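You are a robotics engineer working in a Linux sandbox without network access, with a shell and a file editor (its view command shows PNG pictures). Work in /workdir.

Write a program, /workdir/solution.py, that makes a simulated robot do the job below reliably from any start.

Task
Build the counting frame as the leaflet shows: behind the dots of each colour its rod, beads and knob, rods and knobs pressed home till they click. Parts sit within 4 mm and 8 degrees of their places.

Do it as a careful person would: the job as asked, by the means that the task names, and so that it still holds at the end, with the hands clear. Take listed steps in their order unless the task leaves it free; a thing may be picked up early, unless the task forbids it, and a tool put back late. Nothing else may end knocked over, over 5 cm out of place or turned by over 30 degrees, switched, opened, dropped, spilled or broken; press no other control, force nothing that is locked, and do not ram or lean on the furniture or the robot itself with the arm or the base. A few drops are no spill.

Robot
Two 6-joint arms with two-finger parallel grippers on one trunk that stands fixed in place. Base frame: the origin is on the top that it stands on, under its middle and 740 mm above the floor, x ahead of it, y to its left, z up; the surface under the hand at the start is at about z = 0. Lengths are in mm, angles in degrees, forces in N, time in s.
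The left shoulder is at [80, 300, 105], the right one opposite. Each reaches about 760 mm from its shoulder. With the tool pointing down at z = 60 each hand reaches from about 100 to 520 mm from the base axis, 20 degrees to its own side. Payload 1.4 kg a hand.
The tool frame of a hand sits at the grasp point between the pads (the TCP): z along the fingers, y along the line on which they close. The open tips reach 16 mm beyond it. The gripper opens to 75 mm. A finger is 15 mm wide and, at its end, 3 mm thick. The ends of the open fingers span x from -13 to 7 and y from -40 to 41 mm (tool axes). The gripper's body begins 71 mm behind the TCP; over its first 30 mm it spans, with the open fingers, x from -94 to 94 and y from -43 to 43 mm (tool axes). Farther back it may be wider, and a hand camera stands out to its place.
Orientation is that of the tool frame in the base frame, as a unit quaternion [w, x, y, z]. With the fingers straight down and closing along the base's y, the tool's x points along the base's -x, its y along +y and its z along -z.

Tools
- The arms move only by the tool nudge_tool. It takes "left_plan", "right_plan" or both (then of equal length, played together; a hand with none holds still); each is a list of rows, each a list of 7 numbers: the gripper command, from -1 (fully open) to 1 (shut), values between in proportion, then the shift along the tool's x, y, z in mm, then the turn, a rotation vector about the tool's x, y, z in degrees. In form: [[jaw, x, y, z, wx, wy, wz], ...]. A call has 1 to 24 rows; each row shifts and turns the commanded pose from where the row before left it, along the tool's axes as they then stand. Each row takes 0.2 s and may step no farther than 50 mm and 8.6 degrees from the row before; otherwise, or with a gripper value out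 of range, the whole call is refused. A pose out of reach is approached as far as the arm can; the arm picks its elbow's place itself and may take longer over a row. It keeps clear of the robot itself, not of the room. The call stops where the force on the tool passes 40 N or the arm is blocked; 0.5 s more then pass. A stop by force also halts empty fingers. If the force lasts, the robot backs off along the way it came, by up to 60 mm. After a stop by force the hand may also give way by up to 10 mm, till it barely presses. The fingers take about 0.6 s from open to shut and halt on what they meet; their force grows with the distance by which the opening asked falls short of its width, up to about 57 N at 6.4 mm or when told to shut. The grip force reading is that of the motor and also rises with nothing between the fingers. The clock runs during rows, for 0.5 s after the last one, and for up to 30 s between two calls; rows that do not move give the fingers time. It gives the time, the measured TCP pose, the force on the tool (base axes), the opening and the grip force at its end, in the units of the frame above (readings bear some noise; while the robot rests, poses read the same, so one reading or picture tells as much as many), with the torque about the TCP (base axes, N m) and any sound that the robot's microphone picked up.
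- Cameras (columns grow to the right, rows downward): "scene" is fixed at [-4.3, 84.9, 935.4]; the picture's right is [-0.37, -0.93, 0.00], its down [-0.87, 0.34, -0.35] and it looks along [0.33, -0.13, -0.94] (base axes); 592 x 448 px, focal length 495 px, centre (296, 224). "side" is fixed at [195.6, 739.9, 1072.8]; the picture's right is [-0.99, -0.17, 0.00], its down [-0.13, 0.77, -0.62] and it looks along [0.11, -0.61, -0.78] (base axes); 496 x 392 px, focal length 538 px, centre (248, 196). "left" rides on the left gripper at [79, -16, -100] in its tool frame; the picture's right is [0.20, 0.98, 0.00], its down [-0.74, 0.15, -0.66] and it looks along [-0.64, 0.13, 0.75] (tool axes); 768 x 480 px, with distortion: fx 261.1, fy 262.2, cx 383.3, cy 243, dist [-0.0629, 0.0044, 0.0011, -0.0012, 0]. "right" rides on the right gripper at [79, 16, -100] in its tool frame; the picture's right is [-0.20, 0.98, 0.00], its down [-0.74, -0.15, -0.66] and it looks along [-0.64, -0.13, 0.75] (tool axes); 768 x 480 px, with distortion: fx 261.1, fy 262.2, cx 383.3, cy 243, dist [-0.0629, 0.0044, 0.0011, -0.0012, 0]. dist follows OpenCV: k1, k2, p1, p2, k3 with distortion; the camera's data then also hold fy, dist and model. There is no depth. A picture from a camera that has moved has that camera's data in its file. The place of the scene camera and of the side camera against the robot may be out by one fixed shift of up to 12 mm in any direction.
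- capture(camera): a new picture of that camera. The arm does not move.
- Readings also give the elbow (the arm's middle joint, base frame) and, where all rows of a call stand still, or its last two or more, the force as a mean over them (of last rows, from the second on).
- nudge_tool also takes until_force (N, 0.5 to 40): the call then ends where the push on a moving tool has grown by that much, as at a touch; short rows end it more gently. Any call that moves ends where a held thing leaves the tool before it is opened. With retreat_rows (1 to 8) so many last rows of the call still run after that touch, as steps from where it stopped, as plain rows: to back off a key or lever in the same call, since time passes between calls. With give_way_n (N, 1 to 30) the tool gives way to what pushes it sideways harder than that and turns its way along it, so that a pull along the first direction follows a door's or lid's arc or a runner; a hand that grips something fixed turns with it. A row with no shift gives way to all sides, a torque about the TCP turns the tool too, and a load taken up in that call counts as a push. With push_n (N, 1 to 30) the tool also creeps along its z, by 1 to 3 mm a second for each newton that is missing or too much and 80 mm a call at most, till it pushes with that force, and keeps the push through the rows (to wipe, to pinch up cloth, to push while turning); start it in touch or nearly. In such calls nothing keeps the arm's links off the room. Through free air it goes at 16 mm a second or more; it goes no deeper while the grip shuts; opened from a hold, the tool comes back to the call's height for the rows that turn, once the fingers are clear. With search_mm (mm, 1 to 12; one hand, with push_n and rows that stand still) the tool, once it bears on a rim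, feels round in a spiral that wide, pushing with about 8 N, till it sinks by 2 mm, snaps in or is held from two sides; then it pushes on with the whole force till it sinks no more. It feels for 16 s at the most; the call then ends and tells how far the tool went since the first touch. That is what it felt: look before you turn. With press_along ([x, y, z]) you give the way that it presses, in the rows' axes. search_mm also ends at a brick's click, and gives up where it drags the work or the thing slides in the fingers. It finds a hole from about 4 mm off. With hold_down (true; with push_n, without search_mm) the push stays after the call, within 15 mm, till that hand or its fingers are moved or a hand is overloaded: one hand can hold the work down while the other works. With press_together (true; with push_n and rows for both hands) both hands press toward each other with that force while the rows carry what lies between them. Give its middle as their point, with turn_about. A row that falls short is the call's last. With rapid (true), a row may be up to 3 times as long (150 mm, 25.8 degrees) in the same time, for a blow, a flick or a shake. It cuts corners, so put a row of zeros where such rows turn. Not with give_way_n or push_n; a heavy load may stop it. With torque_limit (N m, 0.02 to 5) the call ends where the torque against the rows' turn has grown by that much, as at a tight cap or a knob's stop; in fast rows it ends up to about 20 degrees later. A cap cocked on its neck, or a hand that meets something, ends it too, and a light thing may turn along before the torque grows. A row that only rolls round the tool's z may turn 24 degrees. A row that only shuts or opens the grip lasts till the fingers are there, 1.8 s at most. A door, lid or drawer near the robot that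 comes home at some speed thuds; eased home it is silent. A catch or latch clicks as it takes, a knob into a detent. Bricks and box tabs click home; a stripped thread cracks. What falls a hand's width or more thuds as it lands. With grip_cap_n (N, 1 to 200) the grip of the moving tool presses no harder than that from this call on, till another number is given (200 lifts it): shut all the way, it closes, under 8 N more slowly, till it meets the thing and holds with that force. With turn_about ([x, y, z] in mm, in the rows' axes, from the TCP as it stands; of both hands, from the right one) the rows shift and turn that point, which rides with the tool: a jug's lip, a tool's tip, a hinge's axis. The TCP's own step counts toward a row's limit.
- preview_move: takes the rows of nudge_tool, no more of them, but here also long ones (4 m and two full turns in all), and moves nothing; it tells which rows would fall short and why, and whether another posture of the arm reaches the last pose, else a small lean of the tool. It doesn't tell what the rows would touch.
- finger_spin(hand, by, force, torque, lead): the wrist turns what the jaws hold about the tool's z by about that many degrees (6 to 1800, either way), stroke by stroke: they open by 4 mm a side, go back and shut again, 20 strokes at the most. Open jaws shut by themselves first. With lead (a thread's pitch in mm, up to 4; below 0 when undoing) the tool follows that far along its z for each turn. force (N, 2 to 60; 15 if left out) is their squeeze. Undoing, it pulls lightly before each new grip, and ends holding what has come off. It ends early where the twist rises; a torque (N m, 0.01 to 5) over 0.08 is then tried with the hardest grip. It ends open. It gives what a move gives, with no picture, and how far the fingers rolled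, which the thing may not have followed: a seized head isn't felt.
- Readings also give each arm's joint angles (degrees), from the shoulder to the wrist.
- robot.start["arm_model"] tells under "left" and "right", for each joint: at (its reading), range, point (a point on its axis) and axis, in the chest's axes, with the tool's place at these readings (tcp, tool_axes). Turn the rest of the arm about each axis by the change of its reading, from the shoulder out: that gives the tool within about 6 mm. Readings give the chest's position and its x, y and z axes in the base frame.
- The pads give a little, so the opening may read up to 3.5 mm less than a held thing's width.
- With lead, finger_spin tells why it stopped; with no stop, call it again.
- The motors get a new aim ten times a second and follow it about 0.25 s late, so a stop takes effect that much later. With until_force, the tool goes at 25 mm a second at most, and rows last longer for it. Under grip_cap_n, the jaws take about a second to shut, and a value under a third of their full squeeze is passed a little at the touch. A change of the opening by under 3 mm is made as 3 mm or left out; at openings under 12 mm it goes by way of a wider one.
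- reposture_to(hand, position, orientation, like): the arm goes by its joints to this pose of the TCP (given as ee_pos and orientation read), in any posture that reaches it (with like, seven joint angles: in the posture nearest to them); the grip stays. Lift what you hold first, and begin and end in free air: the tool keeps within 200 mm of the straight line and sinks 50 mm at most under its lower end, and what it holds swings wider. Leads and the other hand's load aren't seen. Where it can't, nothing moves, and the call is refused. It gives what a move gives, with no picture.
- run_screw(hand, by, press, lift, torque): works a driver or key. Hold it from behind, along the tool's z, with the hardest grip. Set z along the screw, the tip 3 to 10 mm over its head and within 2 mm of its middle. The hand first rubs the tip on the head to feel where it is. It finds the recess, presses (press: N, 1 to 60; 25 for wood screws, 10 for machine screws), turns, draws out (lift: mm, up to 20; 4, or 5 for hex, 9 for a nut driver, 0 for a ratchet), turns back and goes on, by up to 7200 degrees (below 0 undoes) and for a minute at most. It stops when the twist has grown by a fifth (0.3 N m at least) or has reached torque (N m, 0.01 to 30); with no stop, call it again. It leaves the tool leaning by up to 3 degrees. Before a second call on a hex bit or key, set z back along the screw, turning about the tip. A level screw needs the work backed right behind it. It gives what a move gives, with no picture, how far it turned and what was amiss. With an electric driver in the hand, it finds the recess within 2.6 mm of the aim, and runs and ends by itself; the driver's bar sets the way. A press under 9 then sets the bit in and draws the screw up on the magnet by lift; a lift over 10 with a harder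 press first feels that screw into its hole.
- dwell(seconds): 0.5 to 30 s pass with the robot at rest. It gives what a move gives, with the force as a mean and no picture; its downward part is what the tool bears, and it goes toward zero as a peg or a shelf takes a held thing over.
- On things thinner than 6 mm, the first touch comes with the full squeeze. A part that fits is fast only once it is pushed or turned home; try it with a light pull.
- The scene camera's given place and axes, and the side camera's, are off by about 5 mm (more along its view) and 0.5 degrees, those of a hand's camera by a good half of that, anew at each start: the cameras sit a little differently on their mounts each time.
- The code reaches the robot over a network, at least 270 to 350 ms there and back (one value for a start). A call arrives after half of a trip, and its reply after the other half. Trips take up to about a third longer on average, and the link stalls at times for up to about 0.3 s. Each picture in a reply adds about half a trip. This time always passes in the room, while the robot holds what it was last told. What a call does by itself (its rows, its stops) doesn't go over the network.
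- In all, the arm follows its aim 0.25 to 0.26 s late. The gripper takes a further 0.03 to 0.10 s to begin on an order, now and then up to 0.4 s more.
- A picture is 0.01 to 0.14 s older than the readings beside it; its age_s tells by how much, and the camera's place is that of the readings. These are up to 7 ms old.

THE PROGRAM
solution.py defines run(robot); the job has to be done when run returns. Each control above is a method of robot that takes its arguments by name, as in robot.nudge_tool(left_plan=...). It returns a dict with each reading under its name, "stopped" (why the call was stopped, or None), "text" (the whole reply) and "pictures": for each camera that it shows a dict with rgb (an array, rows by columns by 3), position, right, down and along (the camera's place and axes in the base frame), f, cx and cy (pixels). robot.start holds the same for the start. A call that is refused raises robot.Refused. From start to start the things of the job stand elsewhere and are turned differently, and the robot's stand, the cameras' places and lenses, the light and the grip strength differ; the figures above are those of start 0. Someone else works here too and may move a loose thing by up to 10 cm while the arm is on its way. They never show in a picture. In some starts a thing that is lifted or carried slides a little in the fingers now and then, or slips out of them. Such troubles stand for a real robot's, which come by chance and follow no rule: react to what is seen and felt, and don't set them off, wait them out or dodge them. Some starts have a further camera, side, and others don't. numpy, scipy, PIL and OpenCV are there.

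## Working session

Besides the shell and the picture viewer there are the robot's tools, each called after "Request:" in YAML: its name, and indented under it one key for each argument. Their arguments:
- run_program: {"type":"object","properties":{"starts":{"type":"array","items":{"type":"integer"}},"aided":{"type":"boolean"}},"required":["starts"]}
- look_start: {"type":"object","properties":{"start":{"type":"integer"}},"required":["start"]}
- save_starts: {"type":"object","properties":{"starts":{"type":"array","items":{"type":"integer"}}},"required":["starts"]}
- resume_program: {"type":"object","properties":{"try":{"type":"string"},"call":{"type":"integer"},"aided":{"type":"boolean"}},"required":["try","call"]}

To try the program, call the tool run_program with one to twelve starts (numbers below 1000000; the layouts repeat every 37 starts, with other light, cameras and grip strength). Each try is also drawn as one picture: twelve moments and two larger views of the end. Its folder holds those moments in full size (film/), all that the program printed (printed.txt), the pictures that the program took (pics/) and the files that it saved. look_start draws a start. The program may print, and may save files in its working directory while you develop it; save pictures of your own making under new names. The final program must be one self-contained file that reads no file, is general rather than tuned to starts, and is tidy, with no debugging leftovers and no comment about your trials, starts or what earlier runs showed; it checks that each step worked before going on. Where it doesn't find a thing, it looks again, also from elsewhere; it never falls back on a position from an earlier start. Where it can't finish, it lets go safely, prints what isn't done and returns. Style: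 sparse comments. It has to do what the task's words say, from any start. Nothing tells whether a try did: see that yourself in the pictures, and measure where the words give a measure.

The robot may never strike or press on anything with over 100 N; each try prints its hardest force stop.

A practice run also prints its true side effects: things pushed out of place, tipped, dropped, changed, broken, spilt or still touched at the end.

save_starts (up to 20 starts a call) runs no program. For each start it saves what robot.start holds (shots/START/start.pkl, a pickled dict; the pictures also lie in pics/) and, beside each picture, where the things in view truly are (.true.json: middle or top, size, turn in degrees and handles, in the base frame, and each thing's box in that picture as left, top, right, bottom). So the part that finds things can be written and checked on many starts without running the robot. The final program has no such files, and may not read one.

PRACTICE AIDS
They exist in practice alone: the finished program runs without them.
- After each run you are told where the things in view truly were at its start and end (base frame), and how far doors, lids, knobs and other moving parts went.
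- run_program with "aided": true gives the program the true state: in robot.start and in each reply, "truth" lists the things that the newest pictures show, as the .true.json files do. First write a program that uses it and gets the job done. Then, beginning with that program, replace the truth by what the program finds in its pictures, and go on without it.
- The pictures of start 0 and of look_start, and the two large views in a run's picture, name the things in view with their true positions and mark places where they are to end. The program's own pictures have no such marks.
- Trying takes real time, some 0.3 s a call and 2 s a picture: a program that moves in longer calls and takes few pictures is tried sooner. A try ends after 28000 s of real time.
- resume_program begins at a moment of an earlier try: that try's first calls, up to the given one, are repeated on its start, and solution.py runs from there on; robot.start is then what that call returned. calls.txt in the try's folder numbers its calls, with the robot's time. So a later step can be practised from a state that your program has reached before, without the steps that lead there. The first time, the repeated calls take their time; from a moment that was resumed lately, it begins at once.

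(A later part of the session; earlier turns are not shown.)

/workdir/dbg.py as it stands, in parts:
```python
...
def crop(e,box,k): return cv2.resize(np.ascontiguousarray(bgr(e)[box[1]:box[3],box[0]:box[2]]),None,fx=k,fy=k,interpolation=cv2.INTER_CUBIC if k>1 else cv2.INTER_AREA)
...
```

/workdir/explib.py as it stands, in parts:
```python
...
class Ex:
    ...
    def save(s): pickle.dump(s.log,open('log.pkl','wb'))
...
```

View /workdir/ends.png

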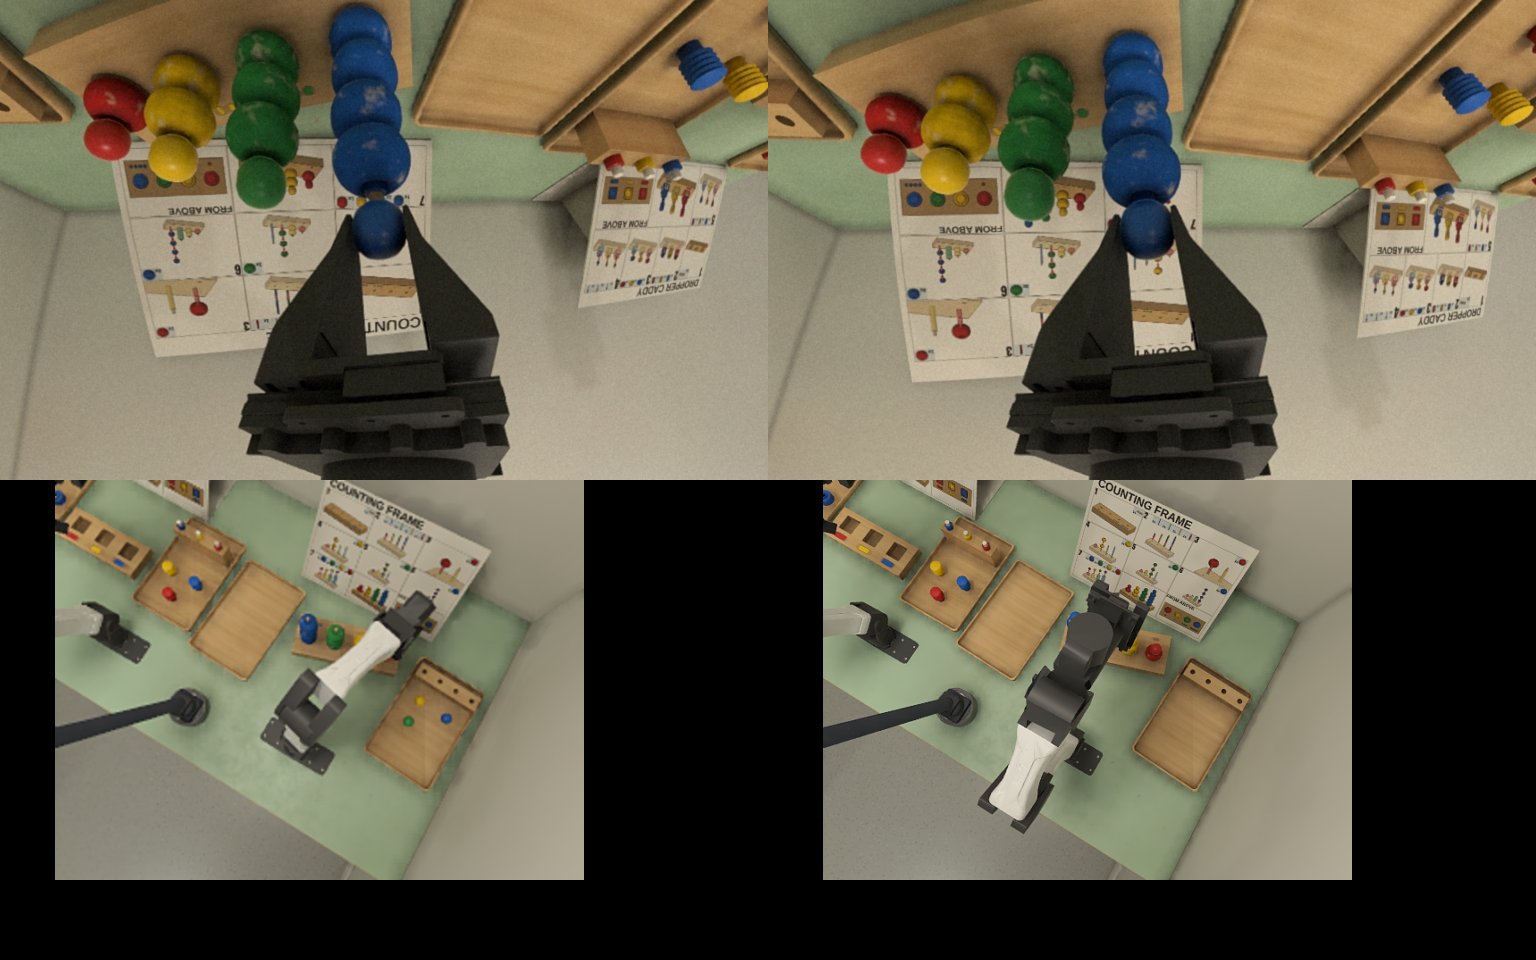

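Request:
run_program:
  starts: [47,48,49,50,51,52,53,54]

```text
start 47: the program ran to its end; ended at 1985 s after 769 calls; force stops 0; side effects: none; picture: runs/057_start47/film.png
truly, at the start (base frame, mm): counting frame base middle [363.0, -129.0, 18.0], turned 88.0 degrees; red dough bead middle [359.0, 191.0, 22.0], turned 89.0 degrees; yellow dough bead middle [189.0, -367.0, 22.0], turned 137.0 degrees; yellow dough bead middle [213.0, 191.0, 22.0], turned -83.0 degrees; green dough bead middle [287.0, 188.0, 22.0], turned -177.0 degrees; green dough bead middle [434.0, 188.0, 22.0], turned -36.0 degrees; green dough bead middle [193.0, -446.0, 22.0], turned 106.0 degrees; blue dough bead middle [208.0, 108.0, 22.0], turned -130.0 degrees; blue dough bead middle [286.0, 105.0, 22.0], turned 11.0 degrees; blue dough bead middle [430.0, 106.0, 22.0], turned 152.0 degrees; blue dough bead middle [357.0, 108.0, 22.0], turned -67.0 degrees; red rod middle [402.0, -431.0, 43.0], turned -90.0 degrees; red knob middle [265.0, -447.0, 20.0], turned -90.0 degrees; yellow rod middle [402.0, -335.0, 60.0], turned -90.0 degrees; yellow knob middle [332.0, -367.0, 20.0], turned -90.0 degrees; green rod middle [402.0, -479.0, 77.0], turned -90.0 degrees
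truly, at the end (base frame, mm): counting frame base middle [362.0, -129.0, 18.0], turned 87.0 degrees; red dough bead middle [350.0, -234.0, 53.0], turned 22.0 degrees; yellow dough bead middle [354.0, -164.0, 53.0], turned 156.0 degrees; yellow dough bead middle [354.0, -164.0, 87.0], turned -41.0 degrees; green dough bead middle [357.0, -93.0, 87.0], turned 112.0 degrees; green dough bead middle [357.0, -95.0, 121.0], turned -98.0 degrees; green dough bead middle [358.0, -94.0, 53.0], turned -169.0 degrees; blue dough bead middle [360.0, -24.0, 155.0], turned 71.0 degrees; blue dough bead middle [361.0, -25.0, 53.0], turned -1.0 degrees; blue dough bead middle [360.0, -24.0, 121.0], turned 120.0 degrees; blue dough bead middle [360.0, -23.0, 87.0], turned -97.0 degrees; red rod middle [351.0, -233.0, 52.0], turned -46.0 degrees; red knob middle [351.0, -233.0, 89.0], turned -68.0 degrees; yellow rod middle [354.0, -163.0, 69.0], turned -89.0 degrees; yellow knob middle [354.0, -163.0, 123.0], turned -60.0 degrees; green rod middle [357.0, -94.0, 86.0], turned -5.0 degrees
Trying again: the left arm was stopped: stopped in row 8 (left hand): the held thing left the tool; the commanded pose is now the measured one
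Trying again: something keeps the fingers from the blue bead
The counting frame is built.

start 48: the program ran to its end; ended at 1534 s after 613 calls; force stops 0; side effects: none; picture: runs/057_start48/film.png
truly, at the start (base frame, mm): counting frame base middle [294.0, -188.0, 18.0], turned 161.0 degrees; red dough bead middle [295.0, 75.0, 22.0], turned 90.0 degrees; yellow dough bead middle [214.0, -373.0, 22.0], turned 127.0 degrees; yellow dough bead middle [148.0, 74.0, 22.0], turned -82.0 degrees; green dough bead middle [222.0, 71.0, 22.0], turned -176.0 degrees; green dough bead middle [370.0, 72.0, 22.0], turned -35.0 degrees; green dough bead middle [204.0, -451.0, 22.0], turned 96.0 degrees; blue dough bead middle [144.0, -9.0, 22.0], turned -129.0 degrees; blue dough bead middle [222.0, -12.0, 22.0], turned 12.0 degrees; blue dough bead middle [366.0, -10.0, 22.0], turned 153.0 degrees; blue dough bead middle [293.0, -8.0, 22.0], turned -66.0 degrees; red rod middle [413.0, -473.0, 43.0], turned -100.0 degrees; red knob middle [275.0, -465.0, 20.0], turned -100.0 degrees; yellow rod middle [430.0, -379.0, 60.0], turned -100.0 degrees; yellow knob middle [355.0, -398.0, 20.0], turned -100.0 degrees; green rod middle [404.0, -521.0, 77.0], turned -100.0 degrees
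truly, at the end (base frame, mm): counting frame base middle [295.0, -188.0, 18.0], turned 161.0 degrees; red dough bead middle [393.0, -228.0, 53.0], turned 9.0 degrees; yellow dough bead middle [325.0, -207.0, 53.0], turned -156.0 degrees; yellow dough bead middle [325.0, -206.0, 87.0], turned -62.0 degrees; green dough bead middle [260.0, -183.0, 87.0], turned 109.0 degrees; green dough bead middle [260.0, -184.0, 121.0], turned -41.0 degrees; green dough bead middle [258.0, -183.0, 53.0], turned 163.0 degrees; blue dough bead middle [193.0, -161.0, 155.0], turned 112.0 degrees; blue dough bead middle [193.0, -161.0, 87.0], turned -4.0 degrees; blue dough bead middle [192.0, -162.0, 121.0], turned 176.0 degrees; blue dough bead middle [193.0, -161.0, 53.0], turned -76.0 degrees; red rod middle [392.0, -228.0, 52.0], turned -61.0 degrees; red knob middle [392.0, -228.0, 89.0], turned -50.0 degrees; yellow rod middle [325.0, -206.0, 69.0], turned -70.0 degrees; yellow knob middle [325.0, -206.0, 123.0], turned -60.0 degrees; green rod middle [259.0, -184.0, 86.0], turned 50.0 degrees
The counting frame is built.

start 49: the program ran to its end; ended at 1585 s after 632 calls; force stops 0; side effects: none; picture: runs/057_start49/film.png
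truly, at the start (base frame, mm): counting frame base middle [268.0, -151.0, 18.0], turned -159.0 degrees; red dough bead middle [314.0, 146.0, 22.0], turned 96.0 degrees; yellow dough bead middle [271.0, -346.0, 22.0], turned 133.0 degrees; yellow dough bead middle [169.0, 128.0, 22.0], turned -76.0 degrees; green dough bead middle [243.0, 134.0, 22.0], turned -170.0 degrees; green dough bead middle [389.0, 152.0, 22.0], turned -29.0 degrees; green dough bead middle [270.0, -425.0, 22.0], turned 102.0 degrees; blue dough bead middle [174.0, 45.0, 22.0], turned -123.0 degrees; blue dough bead middle [252.0, 51.0, 22.0], turned 18.0 degrees; blue dough bead middle [395.0, 71.0, 22.0], turned 159.0 degrees; blue dough bead middle [322.0, 63.0, 22.0], turned -60.0 degrees; red rod middle [479.0, -423.0, 43.0], turned -94.0 degrees; red knob middle [342.0, -431.0, 20.0], turned -94.0 degrees; yellow rod middle [485.0, -327.0, 60.0], turned -94.0 degrees; yellow knob middle [413.0, -355.0, 20.0], turned -94.0 degrees; green rod middle [476.0, -471.0, 77.0], turned -94.0 degrees
truly, at the end (base frame, mm): counting frame base middle [268.0, -151.0, 18.0], turned -160.0 degrees; red dough bead middle [368.0, -120.0, 53.0], turned 45.0 degrees; yellow dough bead middle [303.0, -145.0, 53.0], turned 142.0 degrees; yellow dough bead middle [303.0, -145.0, 87.0], turned -36.0 degrees; green dough bead middle [238.0, -170.0, 87.0], turned 169.0 degrees; green dough bead middle [237.0, -169.0, 121.0], turned -89.0 degrees; green dough bead middle [238.0, -169.0, 53.0], turned -175.0 degrees; blue dough bead middle [172.0, -194.0, 155.0], turned -81.0 degrees; blue dough bead middle [172.0, -195.0, 53.0], turned -4.0 degrees; blue dough bead middle [173.0, -194.0, 121.0],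 turned 141.0 degrees; blue dough bead middle [171.0, -194.0, 87.0], turned -88.0 degrees; red rod middle [369.0, -120.0, 52.0], turned -24.0 degrees; red knob middle [369.0, -120.0, 89.0], turned -43.0 degrees; yellow rod middle [303.0, -145.0, 69.0], turned -44.0 degrees; yellow knob middle [303.0, -145.0, 123.0], turned -54.0 degrees; green rod middle [238.0, -169.0, 86.0], turned 36.0 degrees
The counting frame is built.

start 50: the program ran to its end; ended at 1821 s after 710 calls; force stops 0; side effects: none; picture: runs/057_start50/film.png
truly, at the start (base frame, mm): counting frame base middle [408.0, -38.0, 18.0], turned -63.0 degrees; red dough bead middle [325.0, 289.0, 22.0], turned 91.0 degrees; yellow dough bead middle [222.0, -272.0, 22.0], turned 136.0 degrees; yellow dough bead middle [179.0, 285.0, 22.0], turned -81.0 degrees; green dough bead middle [253.0, 284.0, 22.0], turned -175.0 degrees; green dough bead middle [400.0, 288.0, 22.0], turned -34.0 degrees; green dough bead middle [225.0, -350.0, 22.0], turned 105.0 degrees; blue dough bead middle [176.0, 202.0, 22.0], turned -128.0 degrees; blue dough bead middle [254.0, 201.0, 22.0], turned 13.0 degrees; blue dough bead middle [398.0, 206.0, 22.0], turned 154.0 degrees; blue dough bead middle [325.0, 206.0, 22.0], turned -65.0 degrees; red rod middle [434.0, -338.0, 43.0], turned -91.0 degrees; red knob middle [297.0, -352.0, 20.0], turned -91.0 degrees; yellow rod middle [435.0, -242.0, 60.0], turned -91.0 degrees; yellow knob middle [365.0, -273.0, 20.0], turned -91.0 degrees; green rod middle [433.0, -386.0, 77.0], turned -91.0 degrees
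truly, at the end (base frame, mm): counting frame base middle [409.0, -38.0, 18.0], turned -63.0 degrees; red dough bead middle [367.0, 60.0, 53.0], turned 40.0 degrees; yellow dough bead middle [400.0, -3.0, 53.0], turned -172.0 degrees; yellow dough bead middle [399.0, -3.0, 87.0], turned -157.0 degrees; green dough bead middle [432.0, -67.0, 87.0], turned 124.0 degrees; green dough bead middle [430.0, -65.0, 121.0], turned -75.0 degrees; green dough bead middle [431.0, -66.0, 53.0], turned -147.0 degrees; blue dough bead middle [463.0, -128.0, 121.0], turned -116.0 degrees; blue dough bead middle [462.0, -128.0, 53.0], turned -16.0 degrees; blue dough bead middle [463.0, -128.0, 155.0], turned 103.0 degrees; blue dough bead middle [463.0, -128.0, 87.0], turned -96.0 degrees; red rod middle [368.0, 59.0, 52.0], turned -57.0 degrees; red knob middle [368.0, 59.0, 89.0], turned -30.0 degrees; yellow rod middle [399.0, -3.0, 69.0], turned -71.0 degrees; yellow knob middle [399.0, -3.0, 123.0], turned -62.0 degrees; green rod middle [431.0, -66.0, 86.0], turned -2.0 degrees
The counting frame is built.

start 51: the program ran to its end; ended at 1962 s after 763 calls; force stops 0; side effects: none; picture: runs/057_start51/film.png
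truly, at the start (base frame, mm): counting frame base middle [273.0, -15.0, 18.0], turned -169.0 degrees; red dough bead middle [387.0, 297.0, 22.0], turned 90.0 degrees; yellow dough bead middle [213.0, -287.0, 22.0], turned 137.0 degrees; yellow dough bead middle [241.0, 295.0, 22.0], turned -82.0 degrees; green dough bead middle [315.0, 293.0, 22.0], turned -176.0 degrees; green dough bead middle [462.0, 294.0, 22.0], turned -35.0 degrees; green dough bead middle [217.0, -366.0, 22.0], turned 106.0 degrees; blue dough bead middle [237.0, 213.0, 22.0], turned -129.0 degrees; blue dough bead middle [315.0, 210.0, 22.0], turned 12.0 degrees; blue dough bead middle [459.0, 213.0, 22.0], turned 153.0 degrees; blue dough bead middle [385.0, 214.0, 22.0], turned -66.0 degrees; red rod middle [425.0, -352.0, 43.0], turned -90.0 degrees; red knob middle [288.0, -367.0, 20.0], turned -90.0 degrees; yellow rod middle [426.0, -255.0, 60.0], turned -90.0 degrees; yellow knob middle [355.0, -288.0, 20.0], turned -90.0 degrees; green rod middle [426.0, -398.0, 77.0], turned -90.0 degrees
truly, at the end (base frame, mm): counting frame base middle [273.0, -14.0, 18.0], turned -169.0 degrees; red dough bead middle [377.0, 0.0, 53.0], turned 57.0 degrees; yellow dough bead middle [309.0, -14.0, 53.0], turned -156.0 degrees; yellow dough bead middle [309.0, -14.0, 87.0], turned -134.0 degrees; green dough bead middle [239.0, -27.0, 87.0], turned 104.0 degrees; green dough bead middle [239.0, -27.0, 53.0], turned -116.0 degrees; green dough bead middle [239.0, -28.0, 121.0], turned -124.0 degrees; blue dough bead middle [171.0, -42.0, 155.0], turned 126.0 degrees; blue dough bead middle [172.0, -42.0, 53.0], turned -49.0 degrees; blue dough bead middle [170.0, -42.0, 87.0], turned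 83.0 degrees; blue dough bead middle [172.0, -42.0, 121.0], turned -106.0 degrees; red rod middle [377.0, -1.0, 52.0], turned 10.0 degrees; red knob middle [377.0, -1.0, 89.0], turned -50.0 degrees; yellow rod middle [308.0, -14.0, 69.0], turned -56.0 degrees; yellow knob middle [308.0, -14.0, 123.0], turned -114.0 degrees; green rod middle [240.0, -28.0, 86.0], turned 72.0 degrees
Trying again: the left arm was stopped: stopped in row 10 (left hand): the held thing left the tool; the commanded pose is now the measured one
Trying again: the blue bead does not go on its rod
The counting frame is built.

start 52: the program ran to its end; ended at 1657 s after 651 calls; force stops 0; side effects: none; picture: runs/057_start52/film.png
truly, at the start (base frame, mm): counting frame base middle [244.0, -105.0, 18.0], turned -172.0 degrees; red dough bead middle [390.0, 172.0, 22.0], turned 87.0 degrees; yellow dough bead middle [249.0, -266.0, 22.0], turned 135.0 degrees; yellow dough bead middle [244.0, 178.0, 22.0], turned -85.0 degrees; green dough bead middle [317.0, 172.0, 22.0], turned -179.0 degrees; green dough bead middle [465.0, 165.0, 22.0], turned -38.0 degrees; green dough bead middle [250.0, -344.0, 22.0], turned 104.0 degrees; blue dough bead middle [235.0, 95.0, 22.0], turned -132.0 degrees; blue dough bead middle [313.0, 89.0, 22.0], turned 9.0 degrees; blue dough bead middle [457.0, 84.0, 22.0], turned 150.0 degrees; blue dough bead middle [384.0, 89.0, 22.0], turned -69.0 degrees; red rod middle [459.0, -338.0, 43.0], turned -92.0 degrees; red knob middle [321.0, -348.0, 20.0], turned -92.0 degrees; yellow rod middle [463.0, -242.0, 60.0], turned -92.0 degrees; yellow knob middle [391.0, -271.0, 20.0], turned -92.0 degrees; green rod middle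 [457.0, -386.0, 77.0], turned -92.0 degrees
truly, at the end (base frame, mm): counting frame base middle [244.0, -105.0, 18.0], turned -172.0 degrees; red dough bead middle [348.0, -98.0, 53.0], turned -11.0 degrees; yellow dough bead middle [279.0, -108.0, 53.0], turned -179.0 degrees; yellow dough bead middle [279.0, -107.0, 87.0], turned -104.0 degrees; green dough bead middle [210.0, -117.0, 87.0], turned 132.0 degrees; green dough bead middle [210.0, -116.0, 121.0], turned -178.0 degrees; green dough bead middle [210.0, -118.0, 53.0], turned 176.0 degrees; blue dough bead middle [140.0, -126.0, 155.0], turned 144.0 degrees; blue dough bead middle [140.0, -126.0, 53.0], turned -37.0 degrees; blue dough bead middle [141.0, -127.0, 121.0], turned 101.0 degrees; blue dough bead middle [141.0, -126.0, 87.0], turned -126.0 degrees; red rod middle [349.0, -98.0, 52.0], turned -53.0 degrees; red knob middle [349.0, -98.0, 89.0], turned -41.0 degrees; yellow rod middle [279.0, -107.0, 69.0], turned -62.0 degrees; yellow knob middle [279.0, -107.0, 123.0], turned -63.0 degrees; green rod middle [210.0, -117.0, 86.0], turned -42.0 degrees
The counting frame is built.

start 53: the program ran to its end; ended at 1792 s after 668 calls; force stops 0; side effects: none; picture: runs/057_start53/film.png
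truly, at the start (base frame, mm): counting frame base middle [226.0, -38.0, 18.0], turned -22.0 degrees; red dough bead middle [359.0, 271.0, 22.0], turned 80.0 degrees; yellow dough bead middle [182.0, -288.0, 22.0], turned 139.0 degrees; yellow dough bead middle [214.0, 294.0, 22.0], turned -92.0 degrees; green dough bead middle [286.0, 279.0, 22.0], turned 174.0 degrees; green dough bead middle [432.0, 255.0, 22.0], turned -45.0 degrees; green dough bead middle [189.0, -367.0, 22.0], turned 108.0 degrees; blue dough bead middle [196.0, 214.0, 22.0], turned -139.0 degrees; blue dough bead middle [272.0, 197.0, 22.0], turned 2.0 degrees; blue dough bead middle [415.0, 176.0, 22.0], turned 143.0 degrees; blue dough bead middle [343.0, 189.0, 22.0], turned -76.0 degrees; red rod middle [397.0, -345.0, 43.0], turned -88.0 degrees; red knob middle [261.0, -366.0, 20.0], turned -88.0 degrees; yellow rod middle [394.0, -249.0, 60.0], turned -88.0 degrees; yellow knob middle [325.0, -283.0, 20.0], turned -88.0 degrees; green rod middle [399.0, -393.0, 77.0], turned -88.0 degrees
truly, at the end (base frame, mm): counting frame base middle [226.0, -38.0, 18.0], turned -21.0 degrees; red dough bead middle [132.0, 8.0, 53.0], turned -80.0 degrees; yellow dough bead middle [197.0, -18.0, 53.0], turned -102.0 degrees; yellow dough bead middle [196.0, -18.0, 87.0], turned -152.0 degrees; green dough bead middle [261.0, -45.0, 87.0], turned 154.0 degrees; green dough bead middle [262.0, -45.0, 53.0], turned -65.0 degrees; green dough bead middle [262.0, -44.0, 121.0], turned -139.0 degrees; blue dough bead middle [326.0, -69.0, 155.0], turned 176.0 degrees; blue dough bead middle [327.0, -69.0, 53.0], turned -25.0 degrees; blue dough bead middle [327.0, -70.0, 121.0], turned 113.0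 degrees; blue dough bead middle [326.0, -71.0, 87.0], turned -99.0 degrees; red knob middle [131.0, 7.0, 89.0], turned -7.0 degrees; yellow rod middle [196.0, -18.0, 69.0], turned 22.0 degrees; yellow knob middle [196.0, -18.0, 123.0], turned -18.0 degrees; green rod middle [261.0, -44.0, 86.0], turned 22.0 degrees; green knob middle [261.0, -44.0, 157.0], turned -28.0 degrees
Trying again: the red rod is not where it was
The counting frame is built.

start 54: the program ran to its end; ended at 1718 s after 686 calls; force stops 0; side effects: none; picture: runs/057_start54/film.png
truly, at the start (base frame, mm): counting frame base middle [248.0, -52.0, 18.0], turned 24.0 degrees; red dough bead middle [363.0, 235.0, 22.0], turned 90.0 degrees; yellow dough bead middle [200.0, -264.0, 22.0], turned 131.0 degrees; yellow dough bead middle [216.0, 232.0, 22.0], turned -82.0 degrees; green dough bead middle [290.0, 230.0, 22.0], turned -176.0 degrees; green dough bead middle [438.0, 233.0, 22.0], turned -35.0 degrees; green dough bead middle [196.0, -343.0, 22.0], turned 100.0 degrees; blue dough bead middle [212.0, 150.0, 22.0], turned -129.0 degrees; blue dough bead middle [291.0, 147.0, 22.0], turned 12.0 degrees; blue dough bead middle [435.0, 151.0, 22.0], turned 153.0 degrees; blue dough bead middle [361.0, 152.0, 22.0], turned -66.0 degrees; red rod middle [405.0, -350.0, 43.0], turned -97.0 degrees; red knob middle [267.0, -352.0, 20.0], turned -96.0 degrees; yellow rod middle [415.0, -255.0, 60.0], turned -95.0 degrees; yellow knob middle [342.0, -279.0, 20.0], turned -96.0 degrees; green rod middle [400.0, -397.0, 77.0], turned -97.0 degrees
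truly, at the end (base frame, mm): counting frame base middle [249.0, -52.0, 18.0], turned 24.0 degrees; red dough bead middle [150.0, -88.0, 53.0], turned -132.0 degrees; yellow dough bead middle [214.0, -60.0, 87.0], turned -178.0 degrees; yellow dough bead middle [214.0, -59.0, 53.0], turned 159.0 degrees; green dough bead middle [277.0, -31.0, 53.0], turned 144.0 degrees; green dough bead middle [277.0, -31.0, 87.0], turned 170.0 degrees; green dough bead middle [278.0, -31.0, 121.0], turned 179.0 degrees; blue dough bead middle [341.0, -1.0, 155.0], turned 177.0 degrees; blue dough bead middle [341.0, -1.0, 87.0], turned -7.0 degrees; blue dough bead middle [341.0, -1.0, 53.0], turned 109.0 degrees; blue dough bead middle [342.0, -1.0, 121.0], turned -106.0 degrees; red rod middle [150.0, -89.0, 52.0], turned 3.0 degrees; red knob middle [150.0, -89.0, 89.0], turned -14.0 degrees; yellow rod middle [214.0, -60.0, 69.0], turned 56.0 degrees; yellow knob middle [214.0, -60.0, 123.0], turned -46.0 degrees; green rod middle [277.0, -31.0, 86.0], turned 23.0 degrees
Trying again: the red rod is not where it was
The counting frame is built.
```

```bash
cd /workdir; cat > ends2.py <<'E'
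import sys, glob, re
from PIL import Image, ImageDraw
ds=[d for d in sorted(glob.glob('runs/%s_start*'%sys.argv[1])) if glob.glob(d+'/film/*.png')]
W,H=400,300
out=Image.new('RGB',(W*4,H*((len(ds)+1)//2)))
for i,d in enumerate(ds):
    a=Image.open(sorted(glob.glob(d+'/film/*.png'))[-1]).crop((55,0,585,400)).resize((W,H))
    b=Image.open(sorted(glob.glob(d+'/pics/*.png'),key=lambda f:int(re.findall(r'(\d+)_\w+\.png',f)[0]))[-1]).crop((160,0,608,336)).resize((W,H))
    ImageDraw.Draw(a).text((4,4),d.split('start')[1],fill=(255,0,0))
    out.paste(a,(2*W*(i%2),H*(i//2))); out.paste(b,(2*W*(i%2)+W,H*(i//2)))
out.save('ends.png')
E
python3 ends2.py 057
```

```text
(no output)
```

View /workdir/ends.png

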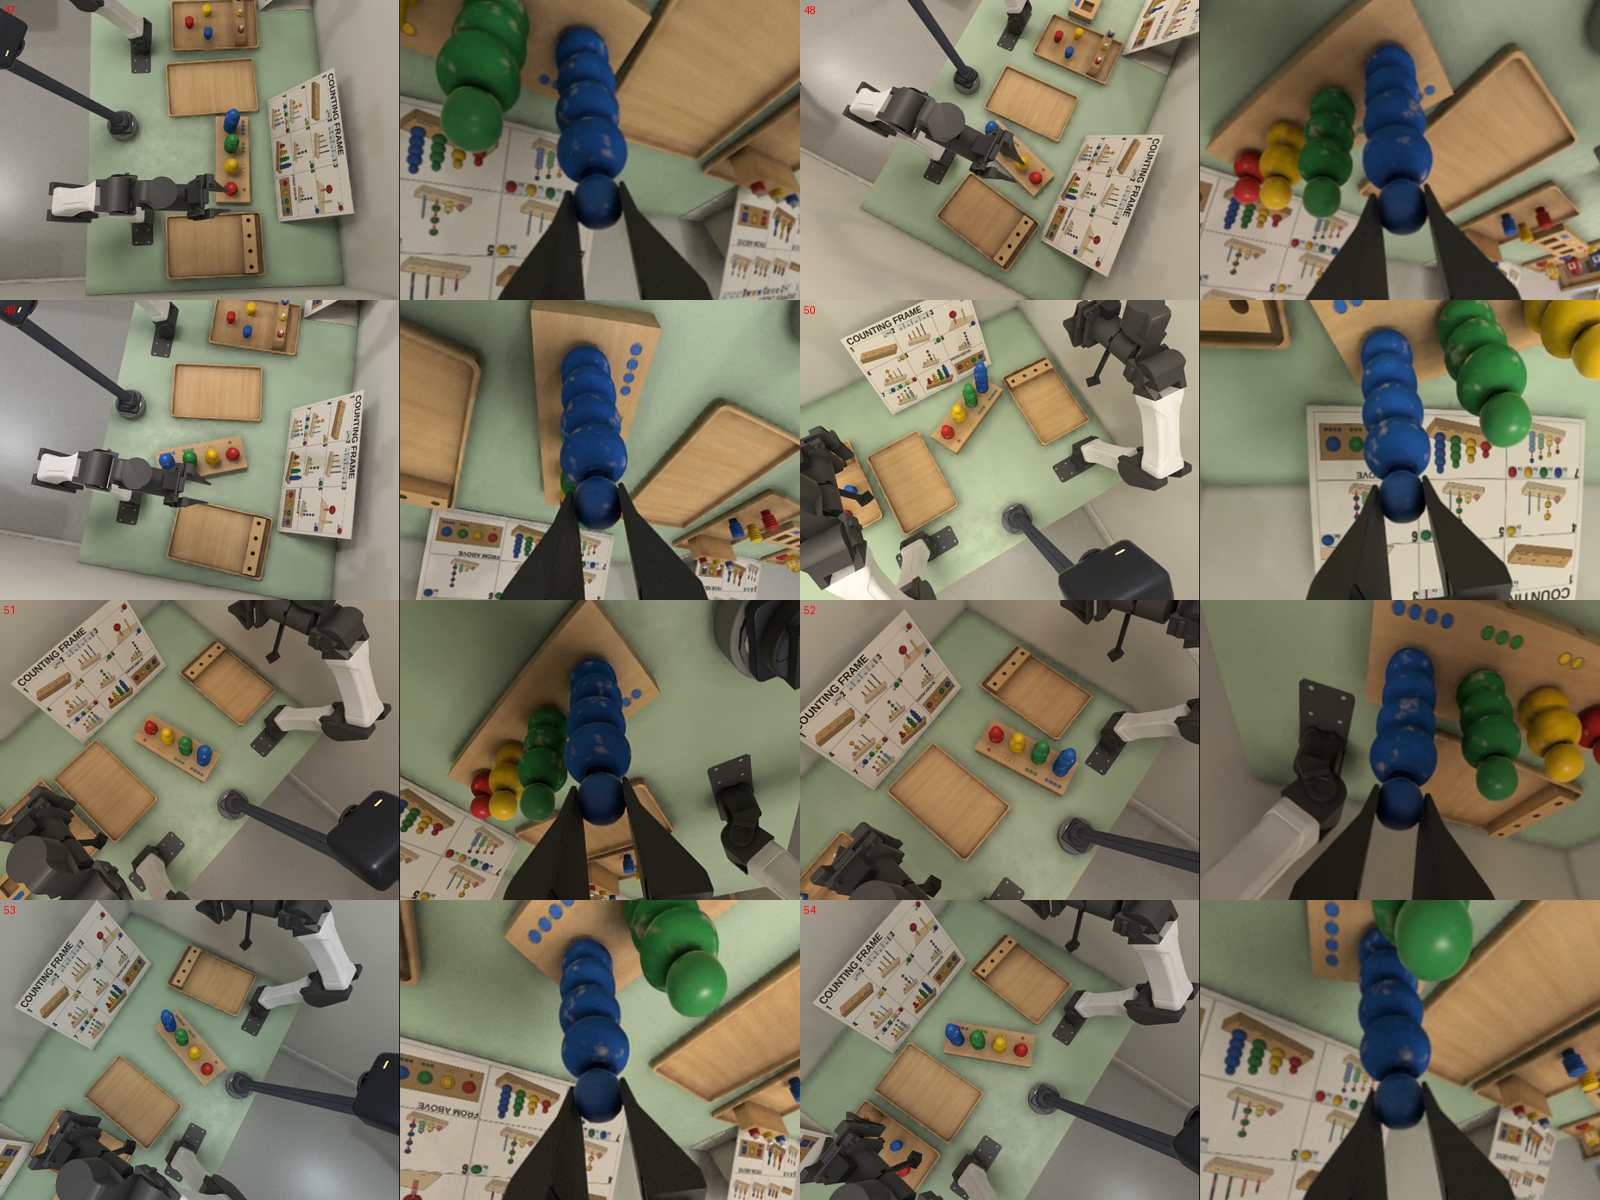

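Request:
run_program:
  starts: [55,56,57,58,59,61,62,63]

```text
start 55: the program ran to its end; ended at 1915 s after 736 calls; force stops 0; side effects: none; picture: runs/058_start55/film.png
truly, at the start (base frame, mm): counting frame base middle [329.0, -18.0, 18.0], turned -17.0 degrees; red dough bead middle [401.0, 262.0, 22.0], turned 90.0 degrees; yellow dough bead middle [189.0, -221.0, 22.0], turned 139.0 degrees; yellow dough bead middle [254.0, 259.0, 22.0], turned -82.0 degrees; green dough bead middle [328.0, 257.0, 22.0], turned -176.0 degrees; green dough bead middle [476.0, 260.0, 22.0], turned -35.0 degrees; green dough bead middle [196.0, -299.0, 22.0], turned 108.0 degrees; blue dough bead middle [250.0, 177.0, 22.0], turned -129.0 degrees; blue dough bead middle [329.0, 174.0, 22.0], turned 12.0 degrees; blue dough bead middle [473.0, 178.0, 22.0], turned 153.0 degrees; blue dough bead middle [399.0, 179.0, 22.0], turned -66.0 degrees; red rod middle [404.0, -279.0, 43.0], turned -88.0 degrees; red knob middle [267.0, -299.0, 20.0], turned -88.0 degrees; yellow rod middle [401.0, -183.0, 60.0], turned -89.0 degrees; yellow knob middle [332.0, -217.0, 20.0], turned -89.0 degrees; green rod middle [405.0, -328.0, 77.0], turned -88.0 degrees
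truly, at the end (base frame, mm): counting frame base middle [329.0, -18.0, 18.0], turned -17.0 degrees; red dough bead middle [230.0, 19.0, 53.0], turned 70.0 degrees; yellow dough bead middle [298.0, -2.0, 53.0], turned -111.0 degrees; yellow dough bead middle [298.0, -1.0, 87.0], turned 169.0 degrees; green dough bead middle [365.0, -23.0, 53.0], turned 160.0 degrees; green dough bead middle [364.0, -21.0, 87.0], turned -78.0 degrees; green dough bead middle [365.0, -22.0, 121.0], turned 68.0 degrees; blue dough bead middle [432.0, -42.0, 53.0], turned 180.0 degrees; blue dough bead middle [431.0, -43.0, 87.0], turned -33.0 degrees; blue dough bead middle [431.0, -43.0, 155.0], turned 104.0 degrees; blue dough bead middle [431.0, -42.0, 121.0], turned -115.0 degrees; red rod middle [230.0, 19.0, 52.0], turned -29.0 degrees; red knob middle [230.0, 19.0, 89.0], turned -9.0 degrees; yellow rod middle [297.0, -1.0, 69.0], turned 11.0 degrees; yellow knob middle [297.0, -1.0, 123.0], turned -48.0 degrees; green rod middle [364.0, -22.0, 86.0], turned -6.0 degrees
Trying again: the red rod is not where it was
Trying again: the green bead is not where it was
The counting frame is built.

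start 56: the program ran to its end; ended at 1820 s after 704 calls; force stops 0; side effects: none; picture: runs/058_start56/film.png
truly, at the start (base frame, mm): counting frame base middle [365.0, -32.0, 18.0], turned -102.0 degrees; red dough bead middle [415.0, 289.0, 22.0], turned 90.0 degrees; yellow dough bead middle [253.0, -277.0, 22.0], turned 137.0 degrees; yellow dough bead middle [268.0, 287.0, 22.0], turned -82.0 degrees; green dough bead middle [342.0, 285.0, 22.0], turned -176.0 degrees; green dough bead middle [490.0, 286.0, 22.0], turned -35.0 degrees; green dough bead middle [257.0, -356.0, 22.0], turned 106.0 degrees; blue dough bead middle [264.0, 204.0, 22.0], turned -129.0 degrees; blue dough bead middle [343.0, 202.0, 22.0], turned 12.0 degrees; blue dough bead middle [487.0, 205.0, 22.0], turned 153.0 degrees; blue dough bead middle [413.0, 206.0, 22.0], turned -66.0 degrees; red rod middle [465.0, -342.0, 43.0], turned -90.0 degrees; red knob middle [328.0, -357.0, 20.0], turned -90.0 degrees; yellow rod middle [466.0, -246.0, 60.0], turned -90.0 degrees; yellow knob middle [396.0, -278.0, 20.0], turned -90.0 degrees; green rod middle [465.0, -390.0, 77.0], turned -90.0 degrees
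truly, at the end (base frame, mm): counting frame base middle [365.0, -32.0, 18.0], turned -102.0 degrees; red dough bead middle [394.0, 69.0, 53.0], turned -89.0 degrees; yellow dough bead middle [379.0, 1.0, 53.0], turned -140.0 degrees; yellow dough bead middle [379.0, 2.0, 87.0], turned -173.0 degrees; green dough bead middle [364.0, -67.0, 87.0], turned 105.0 degrees; green dough bead middle [364.0, -67.0, 121.0], turned -97.0 degrees; green dough bead middle [363.0, -67.0, 53.0], turned -165.0 degrees; blue dough bead middle [349.0, -136.0, 87.0], turned -123.0 degrees; blue dough bead middle [350.0, -136.0, 53.0], turned -10.0 degrees; blue dough bead middle [349.0, -136.0, 155.0], turned 122.0 degrees; blue dough bead middle [350.0, -135.0, 121.0], turned -85.0 degrees; red knob middle [394.0, 70.0, 89.0], turned -29.0 degrees; yellow knob middle [379.0, 1.0, 123.0], turned -50.0 degrees; green knob middle [364.0, -67.0, 157.0], turned -50.0 degrees; blue knob middle [349.0, -136.0, 191.0], turned -49.0 degrees; red dropper stem middle [464.0, 413.0, 56.0], turned -90.0 degrees
The counting frame is built.

start 57: the program ran to its end; ended at 1109 s after 387 calls; force stops 0; side effects: count bead red1 is still touched; picture: runs/058_start57/film.png
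truly, at the start (base frame, mm): counting frame base middle [345.0, -37.0, 18.0], turned 132.0 degrees; red dough bead middle [397.0, 280.0, 22.0], turned 93.0 degrees; yellow dough bead middle [267.0, -272.0, 22.0], turned 134.0 degrees; yellow dough bead middle [251.0, 271.0, 22.0], turned -79.0 degrees; green dough bead middle [325.0, 273.0, 22.0], turned -173.0 degrees; green dough bead middle [472.0, 282.0, 22.0], turned -32.0 degrees; green dough bead middle [266.0, -351.0, 22.0], turned 103.0 degrees; blue dough bead middle [251.0, 189.0, 22.0], turned -126.0 degrees; blue dough bead middle [329.0, 190.0, 22.0], turned 15.0 degrees; blue dough bead middle [473.0, 200.0, 22.0], turned 156.0 degrees; blue dough bead middle [400.0, 197.0, 22.0], turned -63.0 degrees; red rod middle [476.0, -348.0, 43.0], turned -93.0 degrees; red knob middle [338.0, -356.0, 20.0], turned -93.0 degrees; yellow rod middle [481.0, -252.0, 60.0], turned -93.0 degrees; yellow knob middle [409.0, -280.0, 20.0], turned -93.0 degrees; green rod middle [473.0, -396.0, 77.0], turned -93.0 degrees
truly, at the end (base frame, mm): counting frame base middle [345.0, -37.0, 18.0], turned 132.0 degrees; red dough bead middle [322.0, -301.0, 440.0], turned -161.0 degrees; yellow dough bead middle [266.0, -272.0, 22.0], turned 134.0 degrees; yellow dough bead middle [251.0, 271.0, 22.0], turned -79.0 degrees; green dough bead middle [325.0, 273.0, 22.0], turned -173.0 degrees; green dough bead middle [473.0, 281.0, 22.0], turned -32.0 degrees; green dough bead middle [266.0, -351.0, 22.0], turned 103.0 degrees; blue dough bead middle [251.0, 189.0, 22.0], turned -126.0 degrees; blue dough bead middle [329.0, 190.0, 22.0], turned 15.0 degrees; blue dough bead middle [473.0, 200.0, 22.0], turned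 156.0 degrees; blue dough bead middle [400.0, 197.0, 22.0], turned -63.0 degrees; red rod middle [409.0, -120.0, 52.0], turned -52.0 degrees; red knob middle [338.0, -356.0, 20.0], turned -93.0 degrees; yellow rod middle [363.0, -68.0, 69.0], turned -63.0 degrees; yellow knob middle [409.0, -280.0, 20.0], turned -93.0 degrees; green rod middle [316.0, -16.0, 86.0], turned 17.0 degrees
Trying again: the red rod is not where it was
Trying again: the red bead does not go on its rod
Trying again: the red bead is not on its rod
Trying again: the red bead does not go on its rod
Trying again: no free spot for the red bead
Trying again: no free spot for the red bead
Trying again: no free spot for the red bead
Giving up: no free spot for the red bead
Not done: red bead, yellow bead, yellow bead, green bead, green bead, green bead, blue bead, blue bead, blue bead, blue bead, red knob, yellow knob, green knob, blue knob

start 58: the program ran to its end; ended at 1555 s after 627 calls; force stops 0; side effects: none; picture: runs/058_start58/film.png
truly, at the start (base frame, mm): counting frame base middle [252.0, -271.0, 18.0], turned -91.0 degrees; red dough bead middle [307.0, 44.0, 22.0], turned 90.0 degrees; yellow dough bead middle [152.0, -522.0, 22.0], turned 133.0 degrees; yellow dough bead middle [160.0, 43.0, 22.0], turned -82.0 degrees; green dough bead middle [234.0, 41.0, 22.0], turned -176.0 degrees; green dough bead middle [382.0, 41.0, 22.0], turned -35.0 degrees; green dough bead middle [151.0, -601.0, 22.0], turned 102.0 degrees; blue dough bead middle [156.0, -39.0, 22.0], turned -129.0 degrees; blue dough bead middle [234.0, -42.0, 22.0], turned 12.0 degrees; blue dough bead middle [378.0, -40.0, 22.0], turned 153.0 degrees; blue dough bead middle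 [305.0, -39.0, 22.0], turned -66.0 degrees; red rod middle [360.0, -601.0, 43.0], turned -94.0 degrees; red knob middle [222.0, -607.0, 20.0], turned -94.0 degrees; yellow rod middle [367.0, -505.0, 60.0], turned -94.0 degrees; yellow knob middle [295.0, -532.0, 20.0], turned -94.0 degrees; green rod middle [357.0, -649.0, 77.0], turned -94.0 degrees
truly, at the end (base frame, mm): counting frame base middle [251.0, -271.0, 18.0], turned -90.0 degrees; red dough bead middle [258.0, -167.0, 53.0], turned 50.0 degrees; yellow dough bead middle [258.0, -236.0, 87.0], turned -41.0 degrees; green dough bead middle [258.0, -306.0, 87.0], turned -39.0 degrees; blue dough bead middle [257.0, -377.0, 155.0], turned 54.0 degrees; blue dough bead middle [258.0, -377.0, 121.0], turned 134.0 degrees; blue dough bead middle [257.0, -376.0, 53.0], turned -116.0 degrees; red rod middle [259.0, -166.0, 52.0], turned -7.0 degrees; red knob middle [259.0, -166.0, 89.0], turned -5.0 degrees; yellow rod middle [258.0, -236.0, 69.0], turned -34.0 degrees; yellow knob middle [258.0, -236.0, 123.0], turned -43.0 degrees; green rod middle [258.0, -306.0, 86.0], turned -25.0 degrees; green knob middle [258.0, -306.0, 157.0], turned -44.0 degrees; blue rod middle [257.0, -376.0, 103.0], turned -71.0 degrees; blue knob middle [257.0, -376.0, 191.0], turned -43.0 degrees; blue dropper stem middle [364.0, 287.0, 56.0], turned -90.0 degrees
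The counting frame is built.

start 59: the program ran to its end; ended at 1574 s after 627 calls; force stops 0; side effects: none; picture: runs/058_start59/film.png
truly, at the start (base frame, mm): counting frame base middle [322.0, -189.0, 18.0], turned 45.0 degrees; red dough bead middle [338.0, 137.0, 22.0], turned 86.0 degrees; yellow dough bead middle [174.0, -423.0, 22.0], turned 136.0 degrees; yellow dough bead middle [191.0, 146.0, 22.0], turned -86.0 degrees; green dough bead middle [265.0, 138.0, 22.0], turned 180.0 degrees; green dough bead middle [412.0, 129.0, 22.0], turned -39.0 degrees; green dough bead middle [177.0, -502.0, 22.0], turned 105.0 degrees; blue dough bead middle [181.0, 64.0, 22.0], turned -133.0 degrees; blue dough bead middle [259.0, 56.0, 22.0], turned 8.0 degrees; blue dough bead middle [403.0, 48.0, 22.0], turned 149.0 degrees; blue dough bead middle [330.0, 55.0, 22.0], turned -70.0 degrees; red rod middle [386.0, -490.0, 43.0], turned -91.0 degrees; red knob middle [249.0, -504.0, 20.0], turned -91.0 degrees; yellow rod middle [387.0, -394.0, 60.0], turned -91.0 degrees; yellow knob middle [317.0, -425.0, 20.0], turned -91.0 degrees; green rod middle [386.0, -538.0, 77.0], turned -91.0 degrees
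truly, at the end (base frame, mm): counting frame base middle [322.0, -189.0, 18.0], turned 45.0 degrees; red dough bead middle [244.0, -259.0, 53.0], turned 84.0 degrees; yellow dough bead middle [293.0, -210.0, 53.0], turned 96.0 degrees; yellow dough bead middle [293.0, -209.0, 87.0], turned -60.0 degrees; green dough bead middle [342.0, -159.0, 53.0], turned 148.0 degrees; green dough bead middle [343.0, -159.0, 121.0], turned -53.0 degrees; green dough bead middle [341.0, -159.0, 87.0], turned -166.0 degrees; blue dough bead middle [391.0, -109.0, 155.0], turned -104.0 degrees; blue dough bead middle [392.0, -109.0, 53.0], turned -13.0 degrees; blue dough bead middle [390.0, -110.0, 121.0], turned 148.0 degrees; blue dough bead middle [390.0, -110.0, 87.0], turned -91.0 degrees; red rod middle [243.0, -259.0, 52.0], turned -80.0 degrees; red knob middle [243.0, -259.0, 89.0], turned -30.0 degrees; yellow rod middle [293.0, -209.0, 69.0], turned -111.0 degrees; yellow knob middle [293.0, -209.0, 123.0], turned -51.0 degrees; green rod middle [342.0, -159.0, 86.0], turned 47.0 degrees
The counting frame is built.

start 61: the program ran to its end; ended at 1690 s after 650 calls; force stops 0; side effects: none; picture: runs/058_start61/film.png
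truly, at the start (base frame, mm): counting frame base middle [276.0, -22.0, 18.0], turned -56.0 degrees; red dough bead middle [415.0, 289.0, 22.0], turned 90.0 degrees; yellow dough bead middle [210.0, -267.0, 22.0], turned 135.0 degrees; yellow dough bead middle [268.0, 287.0, 22.0], turned -82.0 degrees; green dough bead middle [342.0, 285.0, 22.0], turned -176.0 degrees; green dough bead middle [490.0, 286.0, 22.0], turned -35.0 degrees; green dough bead middle [212.0, -345.0, 22.0], turned 104.0 degrees; blue dough bead middle [264.0, 204.0, 22.0], turned -129.0 degrees; blue dough bead middle [343.0, 202.0, 22.0], turned 12.0 degrees; blue dough bead middle [487.0, 205.0, 22.0], turned 153.0 degrees; blue dough bead middle [413.0, 206.0, 22.0], turned -66.0 degrees; red rod middle [421.0, -338.0, 43.0], turned -92.0 degrees; red knob middle [283.0, -349.0, 20.0], turned -92.0 degrees; yellow rod middle [424.0, -242.0, 60.0], turned -92.0 degrees; yellow knob middle [353.0, -272.0, 20.0], turned -92.0 degrees; green rod middle [419.0, -386.0, 77.0], turned -92.0 degrees
truly, at the end (base frame, mm): counting frame base middle [275.0, -22.0, 18.0], turned -56.0 degrees; red dough bead middle [222.0, 69.0, 53.0], turned -50.0 degrees; yellow dough bead middle [262.0, 10.0, 53.0], turned -104.0 degrees; yellow dough bead middle [262.0, 11.0, 87.0], turned -129.0 degrees; green dough bead middle [301.0, -48.0, 53.0], turned 137.0 degrees; green dough bead middle [301.0, -47.0, 121.0], turned -86.0 degrees; green dough bead middle [301.0, -47.0, 87.0], turned 113.0 degrees; blue dough bead middle [341.0, -105.0, 155.0], turned -180.0 degrees; blue dough bead middle [341.0, -105.0, 53.0], turned -44.0 degrees; blue dough bead middle [340.0, -105.0, 121.0], turned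 114.0 degrees; blue dough bead middle [340.0, -104.0, 87.0], turned -98.0 degrees; red rod middle [222.0, 69.0, 52.0], turned -12.0 degrees; red knob middle [222.0, 69.0, 89.0], turned -11.0 degrees; yellow knob middle [262.0, 11.0, 123.0], turned -43.0 degrees; green rod middle [301.0, -47.0, 86.0], turned -10.0 degrees; green knob middle [301.0, -47.0, 157.0], turned -53.0 degrees
The counting frame is built.

start 62: the program ran to its end; ended at 1702 s after 654 calls; force stops 0; side effects: none; picture: runs/058_start62/film.png
truly, at the start (base frame, mm): counting frame base middle [319.0, -25.0, 18.0], turned 24.0 degrees; red dough bead middle [383.0, 263.0, 22.0], turned 96.0 degrees; yellow dough bead middle [243.0, -260.0, 22.0], turned 135.0 degrees; yellow dough bead middle [237.0, 247.0, 22.0], turned -76.0 degrees; green dough bead middle [311.0, 252.0, 22.0], turned -170.0 degrees; green dough bead middle [458.0, 268.0, 22.0], turned -29.0 degrees; green dough bead middle [243.0, -338.0, 22.0], turned 104.0 degrees; blue dough bead middle [242.0, 164.0, 22.0], turned -123.0 degrees; blue dough bead middle [320.0, 169.0, 22.0], turned 18.0 degrees; blue dough bead middle [463.0, 187.0, 22.0], turned 159.0 degrees; blue dough bead middle [389.0, 181.0, 22.0], turned -60.0 degrees; red rod middle [452.0, -333.0, 43.0], turned -92.0 degrees; red knob middle [315.0, -343.0, 20.0], turned -92.0 degrees; yellow rod middle [457.0, -237.0, 60.0], turned -92.0 degrees; yellow knob middle [385.0, -266.0, 20.0], turned -92.0 degrees; green rod middle [450.0, -381.0, 77.0], turned -92.0 degrees
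truly, at the end (base frame, mm): counting frame base middle [263.0, -8.0, 18.0], turned 24.0 degrees; red dough bead middle [164.0, -44.0, 53.0], turned 5.0 degrees; yellow dough bead middle [229.0, -16.0, 87.0], turned 174.0 degrees; yellow dough bead middle [228.0, -17.0, 53.0], turned -156.0 degrees; green dough bead middle [292.0, 12.0, 121.0], turned 46.0 degrees; green dough bead middle [293.0, 12.0, 53.0], turned -103.0 degrees; green dough bead middle [293.0, 12.0, 87.0], turned 173.0 degrees; blue dough bead middle [356.0, 41.0, 155.0], turned -144.0 degrees; blue dough bead middle [355.0, 41.0, 87.0], turned 24.0 degrees; blue dough bead middle [356.0, 41.0, 121.0], turned 159.0 degrees; blue dough bead middle [356.0, 40.0, 53.0], turned -64.0 degrees; red rod middle [164.0, -44.0, 52.0], turned -2.0 degrees; red knob middle [164.0, -44.0, 89.0], turned -41.0 degrees; yellow rod middle [228.0, -16.0, 69.0], turned 47.0 degrees; yellow knob middle [228.0, -16.0, 123.0], turned -33.0 degrees; green rod middle [292.0, 12.0, 86.0], turned 8.0 degrees
Trying again: the red rod is not where it was
The counting frame is built.

start 63: the program ran to its end; ended at 1708 s after 641 calls; force stops 0; side effects: none; picture: runs/058_start63/film.png
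truly, at the start (base frame, mm): counting frame base middle [245.0, -51.0, 18.0], turned -135.0 degrees; red dough bead middle [334.0, 279.0, 22.0], turned 96.0 degrees; yellow dough bead middle [275.0, -265.0, 22.0], turned 137.0 degrees; yellow dough bead middle [188.0, 263.0, 22.0], turned -76.0 degrees; green dough bead middle [262.0, 268.0, 22.0], turned -170.0 degrees; green dough bead middle [409.0, 284.0, 22.0], turned -29.0 degrees; green dough bead middle [279.0, -344.0, 22.0], turned 106.0 degrees; blue dough bead middle [192.0, 180.0, 22.0], turned -123.0 degrees; blue dough bead middle [270.0, 185.0, 22.0], turned 18.0 degrees; blue dough bead middle [413.0, 202.0, 22.0], turned 159.0 degrees; blue dough bead middle [340.0, 196.0, 22.0], turned -60.0 degrees; red rod middle [488.0, -329.0, 43.0], turned -90.0 degrees; red knob middle [351.0, -345.0, 20.0], turned -90.0 degrees; yellow rod middle [488.0, -233.0, 60.0], turned -90.0 degrees; yellow knob middle [418.0, -265.0, 20.0], turned -90.0 degrees; green knob middle [353.0, -268.0, 20.0], turned -90.0 degrees
truly, at the end (base frame, mm): counting frame base middle [246.0, -51.0, 18.0], turned -135.0 degrees; red dough bead middle [325.0, 19.0, 53.0], turned 116.0 degrees; yellow dough bead middle [275.0, -31.0, 53.0], turned 166.0 degrees; yellow dough bead middle [276.0, -31.0, 87.0], turned -97.0 degrees; green dough bead middle [226.0, -80.0, 121.0], turned 70.0 degrees; green dough bead middle [226.0, -82.0, 87.0], turned -79.0 degrees; green dough bead middle [226.0, -81.0, 53.0], turned 142.0 degrees; blue dough bead middle [176.0, -131.0, 53.0], turned -78.0 degrees; blue dough bead middle [177.0, -131.0, 87.0], turned -53.0 degrees; blue dough bead middle [177.0, -131.0, 155.0], turned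 86.0 degrees; blue dough bead middle [177.0, -130.0, 121.0], turned -145.0 degrees; red knob middle [325.0, 19.0, 89.0], turned -39.0 degrees; yellow rod middle [275.0, -31.0, 69.0], turned -71.0 degrees; yellow knob middle [275.0, -31.0, 123.0], turned -29.0 degrees; green rod middle [226.0, -80.0, 86.0], turned 99.0 degrees; green knob middle [226.0, -80.0, 157.0], turned -50.0 degrees
The counting frame is built.
```

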